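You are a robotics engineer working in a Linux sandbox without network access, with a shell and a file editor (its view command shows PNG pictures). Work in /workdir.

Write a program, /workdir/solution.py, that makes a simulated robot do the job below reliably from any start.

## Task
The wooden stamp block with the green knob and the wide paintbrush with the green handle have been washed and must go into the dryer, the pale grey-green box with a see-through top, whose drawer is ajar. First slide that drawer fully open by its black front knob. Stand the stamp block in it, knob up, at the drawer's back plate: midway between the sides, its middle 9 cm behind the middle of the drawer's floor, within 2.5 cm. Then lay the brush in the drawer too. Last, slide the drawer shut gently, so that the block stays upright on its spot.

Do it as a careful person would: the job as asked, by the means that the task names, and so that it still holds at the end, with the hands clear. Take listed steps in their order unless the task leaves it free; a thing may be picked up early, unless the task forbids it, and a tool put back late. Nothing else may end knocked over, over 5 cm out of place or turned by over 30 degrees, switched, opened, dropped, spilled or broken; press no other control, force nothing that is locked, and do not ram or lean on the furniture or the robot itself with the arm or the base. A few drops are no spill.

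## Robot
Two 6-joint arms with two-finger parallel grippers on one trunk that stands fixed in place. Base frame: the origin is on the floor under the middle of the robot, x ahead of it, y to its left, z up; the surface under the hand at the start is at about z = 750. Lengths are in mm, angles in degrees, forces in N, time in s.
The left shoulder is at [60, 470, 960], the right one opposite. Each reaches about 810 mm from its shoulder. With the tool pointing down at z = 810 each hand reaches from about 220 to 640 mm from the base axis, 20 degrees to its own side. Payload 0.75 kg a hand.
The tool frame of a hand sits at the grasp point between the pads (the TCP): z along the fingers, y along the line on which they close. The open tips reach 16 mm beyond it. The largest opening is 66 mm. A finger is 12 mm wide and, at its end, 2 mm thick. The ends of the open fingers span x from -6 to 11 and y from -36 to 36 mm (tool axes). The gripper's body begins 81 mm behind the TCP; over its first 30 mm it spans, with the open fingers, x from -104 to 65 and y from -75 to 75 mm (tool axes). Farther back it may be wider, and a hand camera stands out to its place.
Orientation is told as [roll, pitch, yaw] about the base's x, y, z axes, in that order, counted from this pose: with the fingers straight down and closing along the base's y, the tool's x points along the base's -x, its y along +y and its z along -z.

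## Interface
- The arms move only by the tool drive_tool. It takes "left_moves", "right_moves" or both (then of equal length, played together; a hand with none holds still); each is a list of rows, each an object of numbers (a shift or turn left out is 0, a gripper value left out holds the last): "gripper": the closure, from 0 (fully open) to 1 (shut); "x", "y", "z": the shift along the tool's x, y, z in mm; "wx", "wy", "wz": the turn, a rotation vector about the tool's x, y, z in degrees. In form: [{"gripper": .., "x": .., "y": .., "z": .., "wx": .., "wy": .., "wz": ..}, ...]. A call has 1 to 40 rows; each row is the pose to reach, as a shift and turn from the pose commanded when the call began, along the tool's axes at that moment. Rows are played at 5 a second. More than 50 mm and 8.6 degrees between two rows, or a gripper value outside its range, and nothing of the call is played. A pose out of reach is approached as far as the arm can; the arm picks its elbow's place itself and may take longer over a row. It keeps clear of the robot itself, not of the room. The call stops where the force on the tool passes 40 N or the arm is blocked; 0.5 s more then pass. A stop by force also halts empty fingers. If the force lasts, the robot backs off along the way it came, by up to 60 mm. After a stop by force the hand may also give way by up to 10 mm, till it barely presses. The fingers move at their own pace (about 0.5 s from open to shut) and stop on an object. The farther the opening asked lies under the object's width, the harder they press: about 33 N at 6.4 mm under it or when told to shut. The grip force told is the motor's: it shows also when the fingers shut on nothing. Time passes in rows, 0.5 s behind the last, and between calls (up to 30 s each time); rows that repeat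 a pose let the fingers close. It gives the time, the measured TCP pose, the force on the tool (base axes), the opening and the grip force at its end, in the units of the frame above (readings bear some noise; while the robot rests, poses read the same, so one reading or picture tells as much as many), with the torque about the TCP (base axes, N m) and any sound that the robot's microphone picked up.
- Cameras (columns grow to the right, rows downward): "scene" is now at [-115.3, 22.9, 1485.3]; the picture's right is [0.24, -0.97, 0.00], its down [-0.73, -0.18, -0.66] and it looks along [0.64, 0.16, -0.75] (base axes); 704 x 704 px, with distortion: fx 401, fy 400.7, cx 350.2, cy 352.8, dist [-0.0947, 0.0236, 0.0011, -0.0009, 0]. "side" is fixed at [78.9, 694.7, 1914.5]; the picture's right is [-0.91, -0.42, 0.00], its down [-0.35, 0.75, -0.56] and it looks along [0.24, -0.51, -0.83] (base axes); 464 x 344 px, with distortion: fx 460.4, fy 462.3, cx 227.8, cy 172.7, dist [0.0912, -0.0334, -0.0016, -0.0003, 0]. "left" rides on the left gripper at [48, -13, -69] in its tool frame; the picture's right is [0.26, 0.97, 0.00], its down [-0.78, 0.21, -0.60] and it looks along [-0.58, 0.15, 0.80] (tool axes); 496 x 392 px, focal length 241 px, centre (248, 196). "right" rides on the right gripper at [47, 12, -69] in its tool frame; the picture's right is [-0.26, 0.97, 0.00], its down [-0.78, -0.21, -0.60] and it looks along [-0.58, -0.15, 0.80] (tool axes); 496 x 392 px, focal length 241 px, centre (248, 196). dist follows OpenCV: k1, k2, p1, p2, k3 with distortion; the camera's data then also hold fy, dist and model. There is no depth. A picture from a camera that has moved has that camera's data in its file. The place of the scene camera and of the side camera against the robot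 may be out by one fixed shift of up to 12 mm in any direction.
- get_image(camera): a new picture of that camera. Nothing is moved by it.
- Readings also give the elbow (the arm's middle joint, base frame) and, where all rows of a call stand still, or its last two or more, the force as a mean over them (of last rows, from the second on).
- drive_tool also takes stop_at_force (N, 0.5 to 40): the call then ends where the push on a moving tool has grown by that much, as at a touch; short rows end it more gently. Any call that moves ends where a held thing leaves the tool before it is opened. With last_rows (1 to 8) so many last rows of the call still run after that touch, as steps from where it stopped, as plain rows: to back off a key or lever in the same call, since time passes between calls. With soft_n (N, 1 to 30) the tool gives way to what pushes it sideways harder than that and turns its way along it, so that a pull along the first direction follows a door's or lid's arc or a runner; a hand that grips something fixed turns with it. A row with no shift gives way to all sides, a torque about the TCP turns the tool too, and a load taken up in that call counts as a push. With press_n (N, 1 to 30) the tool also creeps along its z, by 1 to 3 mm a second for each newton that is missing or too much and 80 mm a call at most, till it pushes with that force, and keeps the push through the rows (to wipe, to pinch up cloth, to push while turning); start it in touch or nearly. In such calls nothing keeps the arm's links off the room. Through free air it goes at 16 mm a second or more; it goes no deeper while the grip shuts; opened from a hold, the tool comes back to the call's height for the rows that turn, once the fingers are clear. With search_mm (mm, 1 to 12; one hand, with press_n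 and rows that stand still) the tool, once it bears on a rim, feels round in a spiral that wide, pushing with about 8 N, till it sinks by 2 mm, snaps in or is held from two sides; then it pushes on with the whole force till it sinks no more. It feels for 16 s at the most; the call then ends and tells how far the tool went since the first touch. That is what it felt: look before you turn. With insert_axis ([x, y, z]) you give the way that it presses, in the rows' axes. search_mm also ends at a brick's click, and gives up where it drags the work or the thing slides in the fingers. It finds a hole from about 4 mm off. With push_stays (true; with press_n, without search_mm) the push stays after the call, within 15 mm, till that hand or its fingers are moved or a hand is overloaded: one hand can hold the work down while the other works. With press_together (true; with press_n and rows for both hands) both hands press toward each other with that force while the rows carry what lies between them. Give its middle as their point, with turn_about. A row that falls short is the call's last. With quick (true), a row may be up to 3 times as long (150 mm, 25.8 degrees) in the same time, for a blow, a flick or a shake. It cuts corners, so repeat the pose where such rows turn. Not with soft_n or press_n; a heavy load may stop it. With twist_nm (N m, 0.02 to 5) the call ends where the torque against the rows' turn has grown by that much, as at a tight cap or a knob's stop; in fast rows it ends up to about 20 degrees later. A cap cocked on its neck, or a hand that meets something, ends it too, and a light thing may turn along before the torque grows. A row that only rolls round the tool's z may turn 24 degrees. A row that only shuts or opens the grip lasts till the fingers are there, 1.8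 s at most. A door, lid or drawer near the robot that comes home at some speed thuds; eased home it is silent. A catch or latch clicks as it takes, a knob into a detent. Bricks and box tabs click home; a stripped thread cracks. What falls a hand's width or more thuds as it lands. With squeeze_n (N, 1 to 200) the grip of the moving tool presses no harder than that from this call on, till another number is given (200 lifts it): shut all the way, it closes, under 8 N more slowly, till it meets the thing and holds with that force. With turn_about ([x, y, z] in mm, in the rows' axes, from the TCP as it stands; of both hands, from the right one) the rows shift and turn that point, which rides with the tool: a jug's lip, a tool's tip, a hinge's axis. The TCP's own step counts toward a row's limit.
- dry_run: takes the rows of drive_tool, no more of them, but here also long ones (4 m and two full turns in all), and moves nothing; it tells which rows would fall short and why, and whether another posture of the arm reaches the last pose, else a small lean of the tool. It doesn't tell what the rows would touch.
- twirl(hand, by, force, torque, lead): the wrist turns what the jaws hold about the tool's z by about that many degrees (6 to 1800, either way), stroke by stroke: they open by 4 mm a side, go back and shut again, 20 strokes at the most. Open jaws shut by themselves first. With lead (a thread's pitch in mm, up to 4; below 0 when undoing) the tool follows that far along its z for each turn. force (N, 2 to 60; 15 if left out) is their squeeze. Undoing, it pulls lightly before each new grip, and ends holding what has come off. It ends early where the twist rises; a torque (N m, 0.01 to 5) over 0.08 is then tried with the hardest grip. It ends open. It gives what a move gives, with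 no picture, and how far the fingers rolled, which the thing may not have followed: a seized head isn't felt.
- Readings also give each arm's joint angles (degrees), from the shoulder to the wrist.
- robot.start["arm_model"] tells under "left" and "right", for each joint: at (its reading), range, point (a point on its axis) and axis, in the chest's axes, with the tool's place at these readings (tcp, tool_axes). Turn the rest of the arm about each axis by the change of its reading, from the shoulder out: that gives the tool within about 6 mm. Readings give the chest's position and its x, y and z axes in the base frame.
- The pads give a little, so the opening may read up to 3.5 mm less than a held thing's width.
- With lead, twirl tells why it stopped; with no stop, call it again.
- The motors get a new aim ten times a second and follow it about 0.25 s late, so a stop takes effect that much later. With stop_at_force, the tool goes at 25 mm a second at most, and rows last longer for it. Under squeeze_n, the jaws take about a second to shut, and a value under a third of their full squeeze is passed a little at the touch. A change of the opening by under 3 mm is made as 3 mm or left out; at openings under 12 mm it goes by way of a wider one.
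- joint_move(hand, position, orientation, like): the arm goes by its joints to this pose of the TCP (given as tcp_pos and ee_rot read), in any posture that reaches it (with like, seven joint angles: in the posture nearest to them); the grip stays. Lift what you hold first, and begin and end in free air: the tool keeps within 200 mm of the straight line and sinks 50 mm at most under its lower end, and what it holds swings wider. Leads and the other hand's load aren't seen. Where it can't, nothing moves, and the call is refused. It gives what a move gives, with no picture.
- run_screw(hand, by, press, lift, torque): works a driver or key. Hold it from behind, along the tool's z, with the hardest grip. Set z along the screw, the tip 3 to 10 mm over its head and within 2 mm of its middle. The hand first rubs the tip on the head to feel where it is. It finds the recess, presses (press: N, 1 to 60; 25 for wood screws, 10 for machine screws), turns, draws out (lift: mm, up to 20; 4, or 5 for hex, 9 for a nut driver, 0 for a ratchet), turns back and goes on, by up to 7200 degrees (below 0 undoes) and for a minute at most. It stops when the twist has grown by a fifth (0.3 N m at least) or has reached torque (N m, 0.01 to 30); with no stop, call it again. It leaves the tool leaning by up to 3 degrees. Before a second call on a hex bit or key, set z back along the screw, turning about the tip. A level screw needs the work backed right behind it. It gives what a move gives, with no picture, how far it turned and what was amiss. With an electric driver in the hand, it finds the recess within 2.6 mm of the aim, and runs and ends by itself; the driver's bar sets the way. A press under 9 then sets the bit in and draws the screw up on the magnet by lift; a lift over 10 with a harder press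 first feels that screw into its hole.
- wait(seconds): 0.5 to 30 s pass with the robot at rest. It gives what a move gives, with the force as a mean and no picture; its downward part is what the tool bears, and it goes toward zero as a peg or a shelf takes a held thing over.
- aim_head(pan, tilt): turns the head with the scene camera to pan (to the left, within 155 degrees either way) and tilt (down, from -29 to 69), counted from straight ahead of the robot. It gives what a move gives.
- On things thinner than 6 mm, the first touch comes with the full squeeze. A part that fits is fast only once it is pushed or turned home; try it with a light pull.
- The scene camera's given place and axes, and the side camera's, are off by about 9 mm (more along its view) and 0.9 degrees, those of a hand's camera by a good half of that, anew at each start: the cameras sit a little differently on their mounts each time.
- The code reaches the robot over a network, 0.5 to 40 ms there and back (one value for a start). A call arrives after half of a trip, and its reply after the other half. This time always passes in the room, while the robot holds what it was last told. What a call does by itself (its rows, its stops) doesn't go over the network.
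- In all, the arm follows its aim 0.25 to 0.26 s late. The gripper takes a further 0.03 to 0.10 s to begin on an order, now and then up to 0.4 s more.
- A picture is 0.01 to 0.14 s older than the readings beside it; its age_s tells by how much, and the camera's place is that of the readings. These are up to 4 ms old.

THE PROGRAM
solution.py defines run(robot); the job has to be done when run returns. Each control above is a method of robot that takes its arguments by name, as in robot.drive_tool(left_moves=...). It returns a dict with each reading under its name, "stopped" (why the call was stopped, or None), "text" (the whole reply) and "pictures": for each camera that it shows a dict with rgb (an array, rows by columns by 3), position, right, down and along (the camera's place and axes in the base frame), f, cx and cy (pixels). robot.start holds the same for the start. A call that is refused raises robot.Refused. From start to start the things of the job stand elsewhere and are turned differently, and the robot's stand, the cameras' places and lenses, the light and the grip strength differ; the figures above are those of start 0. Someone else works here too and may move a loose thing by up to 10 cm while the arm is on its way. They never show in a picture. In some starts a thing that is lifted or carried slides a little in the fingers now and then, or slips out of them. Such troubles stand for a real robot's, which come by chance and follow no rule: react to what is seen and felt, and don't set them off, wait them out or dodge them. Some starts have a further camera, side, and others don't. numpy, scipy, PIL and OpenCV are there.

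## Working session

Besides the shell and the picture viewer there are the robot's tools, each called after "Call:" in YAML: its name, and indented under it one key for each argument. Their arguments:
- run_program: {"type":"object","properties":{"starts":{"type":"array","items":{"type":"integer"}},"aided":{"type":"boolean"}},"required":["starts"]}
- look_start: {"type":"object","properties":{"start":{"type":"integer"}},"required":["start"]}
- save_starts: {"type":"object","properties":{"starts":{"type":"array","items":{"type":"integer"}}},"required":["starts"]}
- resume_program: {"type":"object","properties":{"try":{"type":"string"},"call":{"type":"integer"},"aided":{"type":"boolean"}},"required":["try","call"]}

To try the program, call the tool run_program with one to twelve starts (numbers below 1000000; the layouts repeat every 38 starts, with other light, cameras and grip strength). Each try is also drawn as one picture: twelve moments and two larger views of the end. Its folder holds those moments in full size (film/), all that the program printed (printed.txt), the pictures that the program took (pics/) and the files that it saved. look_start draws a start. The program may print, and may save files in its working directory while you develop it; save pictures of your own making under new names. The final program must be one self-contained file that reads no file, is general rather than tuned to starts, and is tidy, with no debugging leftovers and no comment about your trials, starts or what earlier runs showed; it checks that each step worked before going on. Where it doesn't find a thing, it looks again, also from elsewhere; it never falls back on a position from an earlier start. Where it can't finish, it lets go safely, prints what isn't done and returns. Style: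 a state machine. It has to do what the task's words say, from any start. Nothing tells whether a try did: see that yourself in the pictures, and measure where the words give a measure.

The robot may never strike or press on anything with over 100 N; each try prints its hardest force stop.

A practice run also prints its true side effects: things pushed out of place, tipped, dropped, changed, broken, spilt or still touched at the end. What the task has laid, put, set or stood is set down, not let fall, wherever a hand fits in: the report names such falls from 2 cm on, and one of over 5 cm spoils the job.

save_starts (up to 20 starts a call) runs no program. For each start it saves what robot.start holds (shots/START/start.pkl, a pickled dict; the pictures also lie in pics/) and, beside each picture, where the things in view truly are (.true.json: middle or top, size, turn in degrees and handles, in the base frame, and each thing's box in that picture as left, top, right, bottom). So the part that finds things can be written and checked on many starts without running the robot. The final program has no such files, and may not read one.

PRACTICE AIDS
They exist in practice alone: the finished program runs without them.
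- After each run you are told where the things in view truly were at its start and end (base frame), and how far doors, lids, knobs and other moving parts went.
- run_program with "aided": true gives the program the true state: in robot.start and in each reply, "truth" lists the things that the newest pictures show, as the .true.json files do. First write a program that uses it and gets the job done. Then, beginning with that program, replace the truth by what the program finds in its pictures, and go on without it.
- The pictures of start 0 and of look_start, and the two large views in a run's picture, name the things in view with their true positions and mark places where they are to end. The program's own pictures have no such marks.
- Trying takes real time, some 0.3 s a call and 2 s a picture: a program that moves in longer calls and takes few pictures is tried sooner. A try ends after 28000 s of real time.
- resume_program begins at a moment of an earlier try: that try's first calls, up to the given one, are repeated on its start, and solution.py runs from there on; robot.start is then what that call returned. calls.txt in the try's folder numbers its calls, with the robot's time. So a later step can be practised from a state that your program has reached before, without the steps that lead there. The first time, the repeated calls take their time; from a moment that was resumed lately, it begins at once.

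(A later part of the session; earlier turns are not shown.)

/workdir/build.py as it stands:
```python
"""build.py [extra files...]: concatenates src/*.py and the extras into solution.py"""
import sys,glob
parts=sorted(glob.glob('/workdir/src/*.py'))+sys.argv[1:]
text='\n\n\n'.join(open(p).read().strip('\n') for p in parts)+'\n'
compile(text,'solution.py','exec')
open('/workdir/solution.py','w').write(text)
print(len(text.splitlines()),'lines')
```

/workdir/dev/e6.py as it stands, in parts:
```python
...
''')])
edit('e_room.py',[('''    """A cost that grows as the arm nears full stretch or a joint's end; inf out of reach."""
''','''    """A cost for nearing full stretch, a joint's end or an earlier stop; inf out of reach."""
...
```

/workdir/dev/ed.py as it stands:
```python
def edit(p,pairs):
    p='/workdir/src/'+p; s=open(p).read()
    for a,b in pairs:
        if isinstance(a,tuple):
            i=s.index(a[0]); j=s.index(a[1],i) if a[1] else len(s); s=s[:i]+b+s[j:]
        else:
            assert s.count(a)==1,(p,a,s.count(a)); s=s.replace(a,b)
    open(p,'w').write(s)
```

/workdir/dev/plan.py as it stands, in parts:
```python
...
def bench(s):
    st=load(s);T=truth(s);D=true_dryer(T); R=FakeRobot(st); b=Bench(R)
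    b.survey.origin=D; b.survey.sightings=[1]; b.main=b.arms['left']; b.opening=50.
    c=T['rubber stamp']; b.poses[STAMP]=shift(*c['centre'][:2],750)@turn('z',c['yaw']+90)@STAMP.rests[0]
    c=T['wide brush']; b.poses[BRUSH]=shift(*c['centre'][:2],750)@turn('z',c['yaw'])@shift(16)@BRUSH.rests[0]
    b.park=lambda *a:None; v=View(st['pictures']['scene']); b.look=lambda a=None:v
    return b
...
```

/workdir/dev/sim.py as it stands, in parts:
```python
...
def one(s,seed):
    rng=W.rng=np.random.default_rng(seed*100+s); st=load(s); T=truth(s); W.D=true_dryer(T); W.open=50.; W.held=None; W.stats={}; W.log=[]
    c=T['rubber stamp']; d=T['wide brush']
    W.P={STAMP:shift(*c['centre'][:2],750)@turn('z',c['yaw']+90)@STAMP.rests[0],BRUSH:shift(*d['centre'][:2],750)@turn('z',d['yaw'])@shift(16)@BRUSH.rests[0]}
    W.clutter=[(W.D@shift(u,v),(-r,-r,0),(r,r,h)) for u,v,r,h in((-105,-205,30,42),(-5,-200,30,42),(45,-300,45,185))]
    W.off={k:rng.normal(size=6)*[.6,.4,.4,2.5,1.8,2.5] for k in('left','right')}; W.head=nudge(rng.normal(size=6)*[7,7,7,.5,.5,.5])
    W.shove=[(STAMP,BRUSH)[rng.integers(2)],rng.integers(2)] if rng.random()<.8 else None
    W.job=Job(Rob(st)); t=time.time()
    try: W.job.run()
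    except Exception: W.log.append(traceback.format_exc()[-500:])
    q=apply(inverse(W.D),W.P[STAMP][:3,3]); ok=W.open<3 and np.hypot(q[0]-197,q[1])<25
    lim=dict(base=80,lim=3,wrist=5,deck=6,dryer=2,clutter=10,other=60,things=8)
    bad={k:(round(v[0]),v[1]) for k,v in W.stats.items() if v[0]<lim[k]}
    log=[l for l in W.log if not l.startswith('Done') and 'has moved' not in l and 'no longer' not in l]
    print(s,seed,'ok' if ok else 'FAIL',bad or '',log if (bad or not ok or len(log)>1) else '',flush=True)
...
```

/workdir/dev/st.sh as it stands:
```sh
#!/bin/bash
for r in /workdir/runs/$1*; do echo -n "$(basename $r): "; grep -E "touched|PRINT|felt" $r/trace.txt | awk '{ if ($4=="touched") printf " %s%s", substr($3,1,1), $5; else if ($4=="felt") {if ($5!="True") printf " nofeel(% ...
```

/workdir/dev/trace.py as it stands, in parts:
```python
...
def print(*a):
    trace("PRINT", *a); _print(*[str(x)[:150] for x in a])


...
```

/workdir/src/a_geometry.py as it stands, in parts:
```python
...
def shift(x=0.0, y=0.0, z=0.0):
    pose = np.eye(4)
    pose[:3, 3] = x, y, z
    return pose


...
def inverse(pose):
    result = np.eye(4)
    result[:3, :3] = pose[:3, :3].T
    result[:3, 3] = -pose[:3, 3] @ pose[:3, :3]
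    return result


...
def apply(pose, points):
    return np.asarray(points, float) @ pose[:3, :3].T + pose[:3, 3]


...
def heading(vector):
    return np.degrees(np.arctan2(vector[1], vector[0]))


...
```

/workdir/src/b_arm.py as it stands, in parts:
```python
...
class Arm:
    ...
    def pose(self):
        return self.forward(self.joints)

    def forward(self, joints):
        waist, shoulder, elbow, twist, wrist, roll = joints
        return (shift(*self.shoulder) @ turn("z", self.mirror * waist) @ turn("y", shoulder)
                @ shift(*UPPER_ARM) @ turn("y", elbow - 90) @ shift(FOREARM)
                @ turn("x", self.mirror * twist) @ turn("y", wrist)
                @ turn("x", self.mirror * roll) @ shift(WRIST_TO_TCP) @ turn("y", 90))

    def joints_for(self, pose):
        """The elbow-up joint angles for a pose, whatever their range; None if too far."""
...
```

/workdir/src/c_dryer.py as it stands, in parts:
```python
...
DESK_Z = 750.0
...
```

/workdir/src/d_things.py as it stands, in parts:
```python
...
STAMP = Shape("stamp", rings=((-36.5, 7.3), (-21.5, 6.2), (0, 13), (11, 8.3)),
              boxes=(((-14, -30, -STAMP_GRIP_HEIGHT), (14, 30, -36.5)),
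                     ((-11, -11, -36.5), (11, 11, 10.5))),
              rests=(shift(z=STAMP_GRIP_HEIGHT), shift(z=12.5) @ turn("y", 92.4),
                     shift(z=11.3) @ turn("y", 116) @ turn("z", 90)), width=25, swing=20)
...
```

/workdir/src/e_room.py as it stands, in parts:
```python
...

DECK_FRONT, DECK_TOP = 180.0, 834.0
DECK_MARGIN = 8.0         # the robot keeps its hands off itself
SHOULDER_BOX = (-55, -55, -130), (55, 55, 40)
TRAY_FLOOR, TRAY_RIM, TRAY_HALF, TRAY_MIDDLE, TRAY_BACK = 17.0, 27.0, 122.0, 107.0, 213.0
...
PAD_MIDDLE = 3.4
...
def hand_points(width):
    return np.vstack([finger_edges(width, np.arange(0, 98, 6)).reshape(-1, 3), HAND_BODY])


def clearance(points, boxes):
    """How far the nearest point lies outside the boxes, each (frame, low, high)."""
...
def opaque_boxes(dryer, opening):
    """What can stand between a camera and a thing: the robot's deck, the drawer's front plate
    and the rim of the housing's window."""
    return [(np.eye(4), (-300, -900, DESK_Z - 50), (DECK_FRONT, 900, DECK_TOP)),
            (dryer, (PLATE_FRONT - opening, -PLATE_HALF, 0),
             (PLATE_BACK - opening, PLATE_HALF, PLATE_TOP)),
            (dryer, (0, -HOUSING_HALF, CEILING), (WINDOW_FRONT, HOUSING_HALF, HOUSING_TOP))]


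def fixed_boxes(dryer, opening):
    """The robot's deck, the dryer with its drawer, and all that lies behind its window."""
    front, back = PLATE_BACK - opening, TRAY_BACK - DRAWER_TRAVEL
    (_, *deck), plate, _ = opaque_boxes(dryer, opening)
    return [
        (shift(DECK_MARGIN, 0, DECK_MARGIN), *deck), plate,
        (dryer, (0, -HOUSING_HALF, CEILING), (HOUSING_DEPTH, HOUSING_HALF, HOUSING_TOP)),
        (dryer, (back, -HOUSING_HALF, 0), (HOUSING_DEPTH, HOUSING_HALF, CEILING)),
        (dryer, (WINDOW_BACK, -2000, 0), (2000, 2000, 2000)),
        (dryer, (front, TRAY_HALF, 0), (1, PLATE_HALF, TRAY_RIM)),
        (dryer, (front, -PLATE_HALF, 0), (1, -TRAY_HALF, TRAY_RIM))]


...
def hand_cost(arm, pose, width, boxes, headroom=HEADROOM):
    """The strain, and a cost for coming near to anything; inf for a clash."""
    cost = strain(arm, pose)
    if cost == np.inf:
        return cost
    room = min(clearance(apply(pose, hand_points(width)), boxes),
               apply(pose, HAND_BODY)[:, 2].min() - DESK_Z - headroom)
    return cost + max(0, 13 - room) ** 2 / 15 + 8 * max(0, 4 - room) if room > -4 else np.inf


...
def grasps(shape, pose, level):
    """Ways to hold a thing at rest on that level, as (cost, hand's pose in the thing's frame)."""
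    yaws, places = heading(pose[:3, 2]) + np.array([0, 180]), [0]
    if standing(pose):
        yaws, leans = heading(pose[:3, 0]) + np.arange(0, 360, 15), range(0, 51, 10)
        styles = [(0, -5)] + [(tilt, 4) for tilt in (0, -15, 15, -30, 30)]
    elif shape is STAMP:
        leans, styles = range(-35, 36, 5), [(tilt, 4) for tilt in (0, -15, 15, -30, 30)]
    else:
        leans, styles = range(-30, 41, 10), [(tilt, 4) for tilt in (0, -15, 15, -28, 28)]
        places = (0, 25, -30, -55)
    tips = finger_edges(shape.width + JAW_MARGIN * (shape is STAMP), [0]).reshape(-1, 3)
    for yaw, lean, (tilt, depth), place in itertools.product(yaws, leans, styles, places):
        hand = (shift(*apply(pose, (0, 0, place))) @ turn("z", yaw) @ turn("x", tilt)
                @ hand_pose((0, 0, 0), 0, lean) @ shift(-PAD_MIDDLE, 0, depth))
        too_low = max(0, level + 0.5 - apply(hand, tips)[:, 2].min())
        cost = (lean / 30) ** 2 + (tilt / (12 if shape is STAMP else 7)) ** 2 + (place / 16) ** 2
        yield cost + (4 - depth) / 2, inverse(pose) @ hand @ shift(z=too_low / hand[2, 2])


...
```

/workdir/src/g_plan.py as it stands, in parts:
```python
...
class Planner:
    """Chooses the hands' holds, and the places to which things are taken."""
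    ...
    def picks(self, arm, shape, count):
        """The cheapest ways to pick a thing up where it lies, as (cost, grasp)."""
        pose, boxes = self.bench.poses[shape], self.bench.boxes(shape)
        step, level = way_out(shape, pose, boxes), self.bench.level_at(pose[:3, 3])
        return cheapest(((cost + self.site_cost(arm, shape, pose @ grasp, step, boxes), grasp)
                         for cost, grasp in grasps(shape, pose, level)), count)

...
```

```bash
cd /workdir/dev; export OMP_NUM_THREADS=1 OPENBLAS_NUM_THREADS=1; grep -h calibrated ../runs/0{18,19,20,21}*/trace.txt | cut -c26-75; python3 - <<'E'
from ed import edit
edit('e_room.py',[
("""DECK_FRONT, DECK_TOP = 180.0, 834.0
DECK_MARGIN = 8.0         # the robot keeps its hands off itself
""","""DECK_FRONT, DECK_TOP = 183.0, 837.0
DECK = np.eye(4), (-300, -900, DESK_Z - 50), (DECK_FRONT, 900, DECK_TOP)
"""),
("""    return [(np.eye(4), (-300, -900, DESK_Z - 50), (DECK_FRONT, 900, DECK_TOP)),
""","""    return [DECK,
"""),
("""    (_, *deck), plate, _ = opaque_boxes(dryer, opening)
    return [
        (shift(DECK_MARGIN, 0, DECK_MARGIN), *deck), plate,
""","""    return [
        *opaque_boxes(dryer, opening)[:2],
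"""),
('''    """The strain, and a cost for coming near to anything; inf for a clash."""
''','''    """The strain, and a cost for coming near to anything; inf for a clash.

    The robot keeps off its deck by its own readings, so those count there as well.
    """
'''),
("""    room = min(clearance(apply(pose, hand_points(width)), boxes),
""","""    read, points = arm.forward(arm.joints_for(pose) - arm.offsets), hand_points(width)
    room = min(clearance(apply(pose, points), boxes), clearance(apply(read, points), [DECK]),
"""),
("""        styles = [(0, -5)] + [(tilt, 4) for tilt in (0, -15, 15, -30, 30)]
    elif shape is STAMP:
        leans, styles = range(-35, 36, 5), [(tilt, 4) for tilt in (0, -15, 15, -30, 30)]
    else:
        leans, styles = range(-30, 41, 10), [(tilt, 4) for tilt in (0, -15, 15, -28, 28)]
        places = (0, 25, -30, -55)
""","""        styles += [(0, -5, 0), (0, -8, 5)]
    elif shape is STAMP:
        leans = range(-35, 36, 5)
    else:
        leans, places = range(-30, 41, 10), (0, 25, -30, -55)
"""),
("""    yaws, places = heading(pose[:3, 2]) + np.array([0, 180]), [0]
""","""    yaws, places = heading(pose[:3, 2]) + np.array([0, 180]), [0]
    styles = [(tilt, 4, 0) for tilt in (0, -15, 15, -29, 29)]   # with depth and set-back
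"""),
("for yaw, lean, (tilt, depth), place in","for yaw, lean, (tilt, depth, back), place in"),
("shift(-PAD_MIDDLE, 0, depth))","shift(back - PAD_MIDDLE, 0, depth))"),
("        yield cost + (4 - depth) / 2, inverse(pose) @ hand @ shift(z=too_low / hand[2, 2])",
 "        yield (cost + (4 - depth) / 2 + back,\n               inverse(pose) @ hand @ shift(z=too_low / hand[2, 2]))"),
])
E
cat > p12.py <<'E'
from plan import *
rng=np.random.default_rng(0)
for k in range(24):
    b=bench(12); P=Planner(b); b.opening=205.
    a=b.main; a.offsets=rng.normal(size=6)*[.6,.4,.4,2.5,1.8,2.5]
    b.poses[STAMP]=shift(*rng.normal(size=2)*1.5)@b.poses[STAMP]
    p=b.poses[STAMP]; r=P.picks(a,STAMP,1)
    if r:
        h=p@r[0][1]; rd=a.forward(a.joints_for(h)-a.offsets)
        print(k,'%.0f'%r[0][0],p[0,3].round(1),(rd-h)[:3,3].round(),'true %.1f read %.1f'%tuple(clearance(apply(x,hand_points(45)),[DECK])+3 for x in (h,rd)),inverse(r[0][1])[:3,3].round(),h[:3,2].round(2))
    else: print(k,'NONE',a.offsets)
E
python3 p12.py
```

```text
alibrated [ 0.4 -0.1  0.3 -1.6 -1.2 -0.5] opening 
alibrated [-1.4 -0.1 -0.3  6.5  0.9 -0.1] opening 
alibrated [-0.1 -2.2  1.9  0.4 -0.8 -5. ] opening 
alibrated [-0.1  0.1 -0.2  1.1 -1.6  0.7] opening 
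alibrated [ 0.3  0.3 -0.5 -1.4  0.6 -1.7] opening 
alibrated [ 0.1  0.1 -0.5  1.4  1.4  1. ] opening 
alibrated [ 0.2  0.  -0.5 -2.   1.2  3. ] opening 
alibrated [ 0.6  0.6 -0.4 -0.9 -1.  -3.5] opening 
alibrated [-1.4 -0.2 -0.2  6.5  0.7  0. ] opening 
alibrated [ 0.1 -0.6  0.6  0.1 -0.6 -3. ] opening 
alibrated [ 0.  -0.  -0.4  2.8 -3.5  0.2] opening 
alibrated [ 0.6  0.5 -0.4 -2.6  0.3 -2.2] opening 
alibrated [ 0.1 -0.  -0.3 -0.5  1.7  2.2] opening 
alibrated [-0.4 -0.2 -0.1  2.2 -0.2  1.2] opening 
alibrated [ 0.4  0.1 -0.5 -0.2  0.5  3.7] opening 
alibrated [ 0.6 -0.  -0.1 -2.4 -0.8 -2. ] opening 
alibrated [ 0.3 -0.2  0.  -1.8  0.7 -0.3] opening 
alibrated [-0.8 -0.5 -0.5  2.4  4.1 -2.3] opening 
alibrated [-0.5  0.  -0.2  0.8 -0.9  1.6] opening 
alibrated [-0.1  0.1 -0.4 -0.6  0.5  1.9] opening 
alibrated [-1.2 -0.2  0.   2.4 -0.1 -2.6] opening 
alibrated [ 0.4 -0.1 -0.1 -1.9  0.7 -3.4] opening 
alibrated [ 0.6  0.3 -1.  -0.6  0.4 -1.5] opening 
alibrated [-0.5 -0.2  0.1  2.3  0.5  1.9] opening 
alibrated [-1.  -0.2  0.1  3.9 -3.4  2.6] opening 
alibrated [-1.  -0.1 -0.1  0.8  0.3  1.3] opening 
alibrated [-0.4 -0.4  0.3  3.7  0.8  2.4] opening 
alibrated [-0.4  0.   0.   3.3  0.5 -0.6] opening 
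alibrated [-0.1 -0.1  0.1  2.2 -1.1 -1.1] opening 
alibrated [-0.5 -0.3  0.2  3.   2.6  0.7] opening 
alibrated [ 0.2 -0.4  0.7  2.8 -3.5  1.3] opening 
alibrated [ 0.1 -0.2  0.3  0.9 -3.5 -1. ] opening 
alibrated [ 0.8  0.1 -0.2 -1.8 -3.   2. ] opening 
alibrated [-0.7  0.1 -0.3  0.6  0.6 -3.6] opening 
alibrated [-0.5  0.1 -0.   3.2  0.6 -0.6] opening 
alibrated [-0.7 -0.2 -0.2  4.2 -0.5 -0.9] opening 
alibrated [-0.3 -0.3  0.4  1.5 -1.2  0.7] opening 
alibrated [-0.3 -0.1  0.1  1.2 -1.6 -1.1] opening 
alibrated [-0.2 -0.   0.1  2.3 -1.1 -1.2] opening 
alibrated [ 0.4  0.3 -0.5 -1.6 -0.3 -1.6] opening 
alibrated [ 0.7 -0.4  0.5 -2.2 -0.5  1.5] opening 
alibrated [ 0.  -0.1  0.2 -1.8  0.8  1.4] opening 
alibrated [ 0.6  0.   0.2 -4.   0.7  0.5] opening 
alibrated [ 0.7  0.1  0.2 -1.3  2.9 -0.4] opening 
alibrated [ 1.5  0.2 -0.1 -1.7 -2.1 -0.5] opening 
0 13 194.0 [-1.  1.  1.] true 12.4 read 11.0 [-2.  0.  8.] [-0.34  0.   -0.94]
1 NONE [-0.42 -0.51 -0.25  0.1  -4.19 -0.55]
2 15 191.0 [ 2.  5. -1.] true 9.5 read 8.6 [-2.  0.  8.] [-0.34  0.   -0.94]
3 57 190.5 [-5. -1.  2.] true 9.0 read 2.8 [-2.  0.  8.] [-0.34  0.   -0.94]
4 14 193.2 [-2.  3.  2.] true 11.7 read 9.6 [-2. -0.  8.] [-0.34  0.   -0.94]
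5 11 194.2 [ 6. -2.  2.] true 6.9 read 11.5 [ 3. -0.  5.] [-0.34  0.   -0.94]
6 15 190.1 [ 2. -6.  4.] true 8.6 read 9.3 [-2.  0.  8.] [-0.34  0.   -0.94]
7 32 194.6 [-6. -0.  2.] true 13.1 read 5.4 [-2. -0.  8.] [-0.34  0.   -0.94]
8 13 192.1 [12.  3. -2.] true 10.6 read 19.9 [-2.  0.  8.] [-0.34  0.   -0.94]
9 16 192.1 [-2. -8.  3.] true 10.6 read 8.0 [-2.  0.  8.] [-0.34  0.   -0.94]
10 90 192.9 [-11.  -1.   3.] true 11.4 read -0.5 [-2.  0.  8.] [-0.34  0.   -0.94]
11 13 192.4 [2. 9. 2.] true 10.9 read 12.0 [-2.  0.  8.] [-0.34  0.   -0.94]
12 36 191.8 [-5. -6. -1.] true 10.2 read 5.0 [-2.  0.  8.] [-0.34  0.   -0.94]
13 NONE [ 0.52 -0.51 -0.29  1.55 -4.05  0.97]
14 13 193.3 [  7. -10.  -1.] true 11.8 read 18.5 [-2. -0.  8.] [-0.34  0.   -0.94]
15 51 189.9 [-3. -8.  3.] true 8.4 read 3.4 [-2.  0.  8.] [-0.34  0.   -0.94]
16 17 192.0 [-2.  3. -3.] true 10.5 read 7.0 [-2. -0.  8.] [-0.34  0.   -0.94]
17 13 192.6 [ 4. 12. -2.] true 11.0 read 13.3 [-2.  0.  8.] [-0.34  0.   -0.94]
18 83 191.6 [-8.  6. -0.] true 10.1 read 0.1 [-2.  0.  8.] [-0.34  0.   -0.94]
19 63 190.2 [ -5. -10.   0.] true 8.7 read 2.2 [-2.  0.  8.] [-0.34  0.   -0.94]
20 13 192.1 [ 8. -5. -4.] true 10.6 read 17.6 [-2.  0.  8.] [-0.34  0.   -0.94]
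21 13 192.9 [11. -3.  1.] true 11.4 read 22.5 [-2.  0.  8.] [-0.34  0.   -0.94]
22 63 192.9 [-8.  0.  1.] true 11.4 read 2.2 [-2.  0.  8.] [-0.34  0.   -0.94]
23 16 189.1 [ 5.  7. -2.] true 7.6 read 11.2 [-2. -0.  8.] [-0.34  0.   -0.94]
```

```bash
cd /workdir/dev; export OMP_NUM_THREADS=1 OPENBLAS_NUM_THREADS=1; python3 - <<'E'
from ed import edit
edit('e_room.py',[("styles += [(0, -5, 0), (0, -8, 5)]","styles += [(0, -5, 0), (0, -8, 5), (-29, -5, 5), (29, -5, 5)]")])
E
python3 p12.py
```

```text
0 13 194.0 [-1.  1.  1.] true 12.4 read 11.0 [-2.  0.  8.] [-0.34  0.   -0.94]
1 NONE [-0.42 -0.51 -0.25  0.1  -4.19 -0.55]
2 15 191.0 [ 2.  5. -1.] true 9.5 read 8.6 [-2.  0.  8.] [-0.34  0.   -0.94]
3 57 190.5 [-5. -1.  2.] true 9.0 read 2.8 [-2.  0.  8.] [-0.34  0.   -0.94]
4 14 193.2 [-2.  3.  2.] true 11.7 read 9.6 [-2. -0.  8.] [-0.34  0.   -0.94]
5 11 194.2 [ 6. -2.  2.] true 6.9 read 11.5 [ 3. -0.  5.] [-0.34  0.   -0.94]
6 15 190.1 [ 2. -6.  4.] true 8.6 read 9.3 [-2.  0.  8.] [-0.34  0.   -0.94]
7 32 194.6 [-6. -0.  2.] true 13.1 read 5.4 [-2. -0.  8.] [-0.34  0.   -0.94]
8 13 192.1 [12.  3. -2.] true 10.6 read 19.9 [-2.  0.  8.] [-0.34  0.   -0.94]
9 16 192.1 [-2. -8.  3.] true 10.6 read 8.0 [-2.  0.  8.] [-0.34  0.   -0.94]
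10 90 192.9 [-11.  -1.   3.] true 11.4 read -0.5 [-2.  0.  8.] [-0.34  0.   -0.94]
11 13 192.4 [2. 9. 2.] true 10.9 read 12.0 [-2.  0.  8.] [-0.34  0.   -0.94]
12 36 191.8 [-5. -6. -1.] true 10.2 read 5.0 [-2.  0.  8.] [-0.34  0.   -0.94]
13 47 191.1 [-3. 16.  6.] true 8.6 read 4.3 [-2. -0.  5.] [-0.34  0.46 -0.82]
14 13 193.3 [  7. -10.  -1.] true 11.8 read 18.5 [-2. -0.  8.] [-0.34  0.   -0.94]
15 51 189.9 [-3. -8.  3.] true 8.4 read 3.4 [-2.  0.  8.] [-0.34  0.   -0.94]
16 17 192.0 [-2.  3. -3.] true 10.5 read 7.0 [-2. -0.  8.] [-0.34  0.   -0.94]
17 13 192.6 [ 4. 12. -2.] true 11.0 read 13.3 [-2.  0.  8.] [-0.34  0.   -0.94]
18 74 191.6 [-6.  8.  2.] true 9.0 read 1.5 [-2. -0.  5.] [-0.34  0.46 -0.82]
19 63 190.2 [ -5. -10.   0.] true 8.7 read 2.2 [-2.  0.  8.] [-0.34  0.   -0.94]
20 13 192.1 [ 8. -5. -4.] true 10.6 read 17.6 [-2.  0.  8.] [-0.34  0.   -0.94]
21 13 192.9 [11. -3.  1.] true 11.4 read 22.5 [-2.  0.  8.] [-0.34  0.   -0.94]
22 63 192.9 [-8.  0.  1.] true 11.4 read 2.2 [-2.  0.  8.] [-0.34  0.   -0.94]
23 16 189.1 [ 5.  7. -2.] true 7.6 read 11.2 [-2. -0.  8.] [-0.34  0.   -0.94]
```

```bash
cd /workdir/dev; export OMP_NUM_THREADS=1 OPENBLAS_NUM_THREADS=1; python3 - <<'E'
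from ed import edit
edit('e_room.py',[("styles += [(0, -5, 0), (0, -8, 5), (-29, -5, 5), (29, -5, 5)]","styles += [(0, -5, 0), (0, -8, 5)]")])
E
sed -i 's/lim=dict(base=80,lim=3,wrist=5,deck=6,/lim=dict(base=80,lim=3,wrist=5,deck=3,/' sim.py
cd ..; python3 build.py dev/trace.py; cd dev
nohup python3 sim.py 1 > /tmp/s1.txt 2>&1 &
nohup python3 sim.py 2 > /tmp/s2.txt 2>&1 &
sleep 1
```

```text
1904 lines
```

Call:
run_program:
  starts: [88,50,126,164]
  aided: true

```text
start 88: the program ran to its end; ended at 377 s after 188 calls; force stops 0; side effects: none; picture: runs/023_start88/film.png
truly, at the start (base frame, mm): dryer drawer middle [425.0, 546.0, 782.0], slid to 50.0 (shut 0.0, open 205.0); rubber stamp middle [192.0, 286.0, 783.0], turned -45.0 degrees; dryer tray top [457.0, 578.0, 765.0], turned -45.0 degrees; wide brush middle [388.0, 100.0, 756.0], turned 133.0 degrees; gesso cup middle [488.0, 318.0, 771.0], turned -45.0 degrees; gesso pump middle [653.0, 349.0, 923.0], slid to -0.0 (shut 0.0, open 13.0); mixing cup middle [555.0, 392.0, 771.0], turned -45.0 degrees; gesso bottle middle [661.0, 357.0, 820.0], turned -45.0 degrees; paint dryer middle [513.0, 633.0, 802.0], turned -45.0 degrees; mixer power button middle [670.0, 487.0, 784.0], slid to -0.0 (shut 0.0, open 2.0); dryer dial middle [646.0, 646.0, 861.0], turned to 0.0 degrees (shut 0.0, open 180.0); mixer cup middle [707.0, 523.0, 832.0], slid to -0.0 (shut 0.0, open 4.0); pen drawer middle [401.0, 175.0, 667.0], slid to 0.0 (shut 0.0, open 300.0)
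truly, at the end (base frame, mm): dryer drawer middle [461.0, 581.0, 782.0], slid to -0.0 (shut 0.0, open 205.0); rubber stamp middle [548.0, 669.0, 800.0], turned 135.0 degrees; dryer tray top [493.0, 613.0, 765.0], turned -45.0 degrees; wide brush middle [476.0, 597.0, 773.0], turned 134.0 degrees; paint dryer middle [513.0, 633.0, 802.0], turned -45.0 degrees; gesso cup middle [488.0, 318.0, 771.0], turned -45.0 degrees; mixing cup middle [555.0, 392.0, 771.0], turned -45.0 degrees
truly, parts that move: dryer drawer slides from 0 (shut) to 205 (open) mm: 50 at the start, -0 to 202 on the way, -0 at the end; gesso pump slides from 0 (shut) to 13 (open) mm: -0 at the start, -0 to -0 on the way, -0 at the end; mixer power button slides from 0 (shut) to 2 (open) mm: -0 at the start, -0 to -0 on the way, -0 at the end; dryer dial turns from 0 (shut) to 180 (open) degrees: 0 at the start, 0 to 0 on the way, 0 at the end; mixer cup slides from 0 (shut) to 4 (open) mm: -0 at the start, -0 to -0 on the way, -0 at the end; pen drawer slides from 0 (shut) to 300 (open) mm: 0 at the start, 0 to 0 on the way, 0 at the end; mixer counterweight turns from 0 (shut) to 360 (open) degrees: 0 at the start, 0 to 0 on the way, 0 at the end; wheel head turns from 0 (shut) to 360 (open) degrees: -0 at the start, -0 to -0 on the way, -0 at the end
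Could not pick a thing up: the brush has moved
Done: the stamp stands on its spot and the brush lies in the shut drawer.

start 50: the program ran to its end; ended at 331 s after 171 calls; force stops 0; side effects: none; picture: runs/023_start50/film.png
truly, at the start (base frame, mm): dryer drawer middle [425.0, 546.0, 782.0], slid to 50.0 (shut 0.0, open 205.0); rubber stamp middle [192.0, 286.0, 783.0], turned -45.0 degrees; dryer tray top [457.0, 578.0, 765.0], turned -45.0 degrees; wide brush middle [388.0, 100.0, 756.0], turned 133.0 degrees; gesso cup middle [488.0, 318.0, 771.0], turned -45.0 degrees; gesso pump middle [653.0, 349.0, 923.0], slid to -0.0 (shut 0.0, open 13.0); mixing cup middle [555.0, 392.0, 771.0], turned -45.0 degrees; pen drawer middle [401.0, 175.0, 667.0], slid to 0.0 (shut 0.0, open 300.0); gesso bottle middle [661.0, 357.0, 820.0], turned -45.0 degrees
truly, at the end (base frame, mm): dryer drawer middle [460.0, 581.0, 782.0], slid to 0.0 (shut 0.0, open 205.0); rubber stamp middle [550.0, 668.0, 800.0], turned -47.0 degrees; dryer tray top [492.0, 613.0, 765.0], turned -45.0 degrees; wide brush middle [478.0, 596.0, 773.0], turned 135.0 degrees; paint dryer middle [512.0, 633.0, 802.0], turned -45.0 degrees; gesso cup middle [488.0, 318.0, 771.0], turned -45.0 degrees
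truly, parts that move: dryer drawer slides from 0 (shut) to 205 (open) mm: 50 at the start, 0 to 201.2 on the way, 0 at the end; gesso pump slides from 0 (shut) to 13 (open) mm: -0 at the start, -0 to -0 on the way, -0 at the end; pen drawer slides from 0 (shut) to 300 (open) mm: 0 at the start, 0 to 0 on the way, 0 at the end; dryer dial turns from 0 (shut) to 180 (open) degrees: 0 at the start, 0 to 0 on the way, 0 at the end; mixer cup slides from 0 (shut) to 4 (open) mm: -0 at the start, -0 to -0 on the way, -0 at the end; mixer power button slides from 0 (shut) to 2 (open) mm: -0 at the start, -0 to -0 on the way, -0 at the end; mixer counterweight turns from 0 (shut) to 360 (open) degrees: 0 at the start, 0 to 0 on the way, 0 at the end; dryer fan turns from 0 (shut) to 360 (open) degrees: 0 at the start, 0 to 0 on the way, -0 at the end
Done: the stamp stands on its spot and the brush lies in the shut drawer.

start 126: the program ran to its end; ended at 354 s after 180 calls; force stops 0; side effects: none; picture: runs/023_start126/film.png
truly, at the start (base frame, mm): dryer drawer middle [425.0, 546.0, 782.0], slid to 50.0 (shut 0.0, open 205.0); rubber stamp middle [192.0, 286.0, 783.0], turned -45.0 degrees; dryer tray top [457.0, 578.0, 765.0], turned -45.0 degrees; wide brush middle [388.0, 100.0, 756.0], turned 133.0 degrees; gesso cup middle [488.0, 318.0, 771.0], turned -45.0 degrees; gesso pump middle [653.0, 349.0, 923.0], slid to -0.0 (shut 0.0, open 13.0); mixing cup middle [555.0, 392.0, 771.0], turned -45.0 degrees; paint dryer middle [513.0, 633.0, 802.0], turned -45.0 degrees
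truly, at the end (base frame, mm): dryer drawer middle [460.0, 581.0, 782.0], slid to -0.0 (shut 0.0, open 205.0); rubber stamp middle [547.0, 668.0, 800.0], turned -45.0 degrees; dryer tray top [493.0, 613.0, 765.0], turned -45.0 degrees; wide brush middle [478.0, 597.0, 773.0], turned 135.0 degrees; paint dryer middle [512.0, 633.0, 802.0], turned -45.0 degrees; gesso cup middle [488.0, 318.0, 771.0], turned -45.0 degrees; mixing cup middle [555.0, 392.0, 771.0], turned -45.0 degrees
truly, parts that move: dryer drawer slides from 0 (shut) to 205 (open) mm: 50 at the start, -0 to 201.8 on the way, -0 at the end; gesso pump slides from 0 (shut) to 13 (open) mm: -0 at the start, -0 to -0 on the way, -0 at the end; dryer dial turns from 0 (shut) to 180 (open) degrees: 0 at the start, 0 to 0 on the way, 0 at the end; pen drawer slides from 0 (shut) to 300 (open) mm: 0 at the start, 0 to 0 on the way, 0 at the end; mixer cup slides from 0 (shut) to 4 (open) mm: -0 at the start, -0 to -0 on the way, -0 at the end; mixer power button slides from 0 (shut) to 2 (open) mm: -0 at the start, -0 to -0 on the way, -0 at the end; mixer counterweight turns from 0 (shut) to 360 (open) degrees: 0 at the start, 0 to 0 on the way, 0 at the end; wheel head turns from 0 (shut) to 360 (open) degrees: -0 at the start, -0 to -0 on the way, -0 at the end
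Done: the stamp stands on its spot and the brush lies in the shut drawer.

start 164: the program ran to its end; ended at 359 s after 180 calls; force stops 0; side effects: none; picture: runs/023_start164/film.png
truly, at the start (base frame, mm): dryer drawer middle [425.0, 546.0, 782.0], slid to 50.0 (shut 0.0, open 205.0); rubber stamp middle [192.0, 286.0, 783.0], turned -45.0 degrees; dryer tray top [457.0, 578.0, 765.0], turned -45.0 degrees; wide brush middle [388.0, 100.0, 756.0], turned 133.0 degrees; gesso pump middle [653.0, 349.0, 923.0], slid to -0.0 (shut 0.0, open 13.0); gesso cup middle [488.0, 318.0, 771.0], turned -45.0 degrees; mixing cup middle [555.0, 392.0, 771.0], turned -45.0 degrees
truly, at the end (base frame, mm): dryer drawer middle [460.0, 581.0, 782.0], slid to 0.0 (shut 0.0, open 205.0); rubber stamp middle [545.0, 672.0, 800.0], turned -43.0 degrees; dryer tray top [492.0, 613.0, 765.0], turned -45.0 degrees; wide brush middle [477.0, 596.0, 773.0], turned 136.0 degrees; paint dryer middle [512.0, 633.0, 802.0], turned -45.0 degrees; gesso cup middle [488.0, 318.0, 771.0], turned -45.0 degrees; mixing cup middle [555.0, 392.0, 771.0], turned -45.0 degrees
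truly, parts that move: dryer drawer slides from 0 (shut) to 205 (open) mm: 50 at the start, 0 to 201.3 on the way, 0 at the end; gesso pump slides from 0 (shut) to 13 (open) mm: -0 at the start, -0 to -0 on the way, -0 at the end; pen drawer slides from 0 (shut) to 300 (open) mm: 0 at the start, 0 to 0 on the way, 0 at the end; mixer cup slides from 0 (shut) to 4 (open) mm: -0 at the start, -0 to -0 on the way, -0 at the end; dryer dial turns from 0 (shut) to 180 (open) degrees: 0 at the start, 0 to 0 on the way, 0 at the end; mixer power button slides from 0 (shut) to 2 (open) mm: -0 at the start, -0 to -0 on the way, -0 at the end; mixer counterweight turns from 0 (shut) to 360 (open) degrees: 0 at the start, 0 to 0 on the way, 0 at the end; dryer fan turns from 0 (shut) to 360 (open) degrees: 0 at the start, 0 to 0 on the way, 0 at the end
Could not pick a thing up: the brush has moved
Done: the stamp stands on its spot and the brush lies in the shut drawer.
```

```bash
pgrep -af sim.py; cut -c1-330 /tmp/s1.txt /tmp/s2.txt; cd /workdir/dev; bash st.sh 023
```

```text
0 1 ok {'dryer': (2, 'set_down')} ['shove stamp [-339.   92.    0.]']
1 1 ok  
2 1 ok  
3 1 ok {'dryer': (2, 'set_down')} []
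4 1 ok  
5 1 ok  
6 1 ok  
7 1 ok  
8 1 ok  
9 1 ok  
10 1 ok {'dryer': (2, 'set_down')} ['shove stamp [-289.  -89.    0.]']
11 1 ok  
12 1 ok {'deck': (-21, 'pick_up'), 'dryer': (2, 'set_down')} []
13 1 ok  
14 1 ok  
15 1 ok  
16 1 ok  
17 1 ok  
18 1 ok  
19 1 ok  
20 1 ok  
21 1 ok  
22 1 ok  
23 1 ok  
24 1 ok  
25 1 ok  
26 1 ok {'dryer': (2, 'set_down')} ['shove stamp [-315.   97.    0.]']
27 1 ok  
28 1 ok {'dryer': (2, 'set_down')} ['shove stamp [-333.    0.    0.]']
29 1 ok  
30 1 ok  
31 1 ok  
32 1 ok {'things': (7, 'pick_up')} []
33 1 ok  
34 1 ok  
35 1 ok  
36 1 ok  
37 1 ok {'dryer': (2, 'set_down')} []
0 2 ok  
1 2 ok  
2 2 ok  
3 2 ok  
4 2 ok  
5 2 ok  
6 2 ok  
7 2 ok  
8 2 ok {'dryer': (2, 'set_down')} ['shove brush [-198. -314.   43.]']
9 2 ok  
10 2 ok {'dryer': (2, 'set_down')} ['shove brush [-316. -195.  124.]']
11 2 ok {'dryer': (2, 'set_down')} []
12 2 ok  
13 2 ok  
14 2 ok {'deck': (1, 'pick_up')} ['shove stamp [-335.  -44.    0.]']
15 2 ok  
16 2 ok  
17 2 ok  
18 2 ok  
19 2 ok  
20 2 ok  
21 2 ok  
22 2 ok  
23 2 ok  
24 2 ok  
25 2 ok  
26 2 ok  
27 2 ok  
28 2 ok  
29 2 ok  
30 2 ok  
31 2 ok  
32 2 ok {'things': (7, 'pick_up')} ['shove stamp [-400.   -3.    0.]']
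33 2 ok  
34 2 ok  
35 2 ok  
36 2 ok  
37 2 ok {'dryer': (2, 'set_down')} ['shove brush [-362. -172.  121.]']
023_start126:  S-0.4 S-1.3 P1.1 S-0.0
023_start164:  S2.7 S-0.8 X P0.5 S-0.4
023_start50:  S-1.2 S-0.2 P0.6 S-0.4
023_start88:  S-1.6 S-0.6 X P1.6 S-0.2
```

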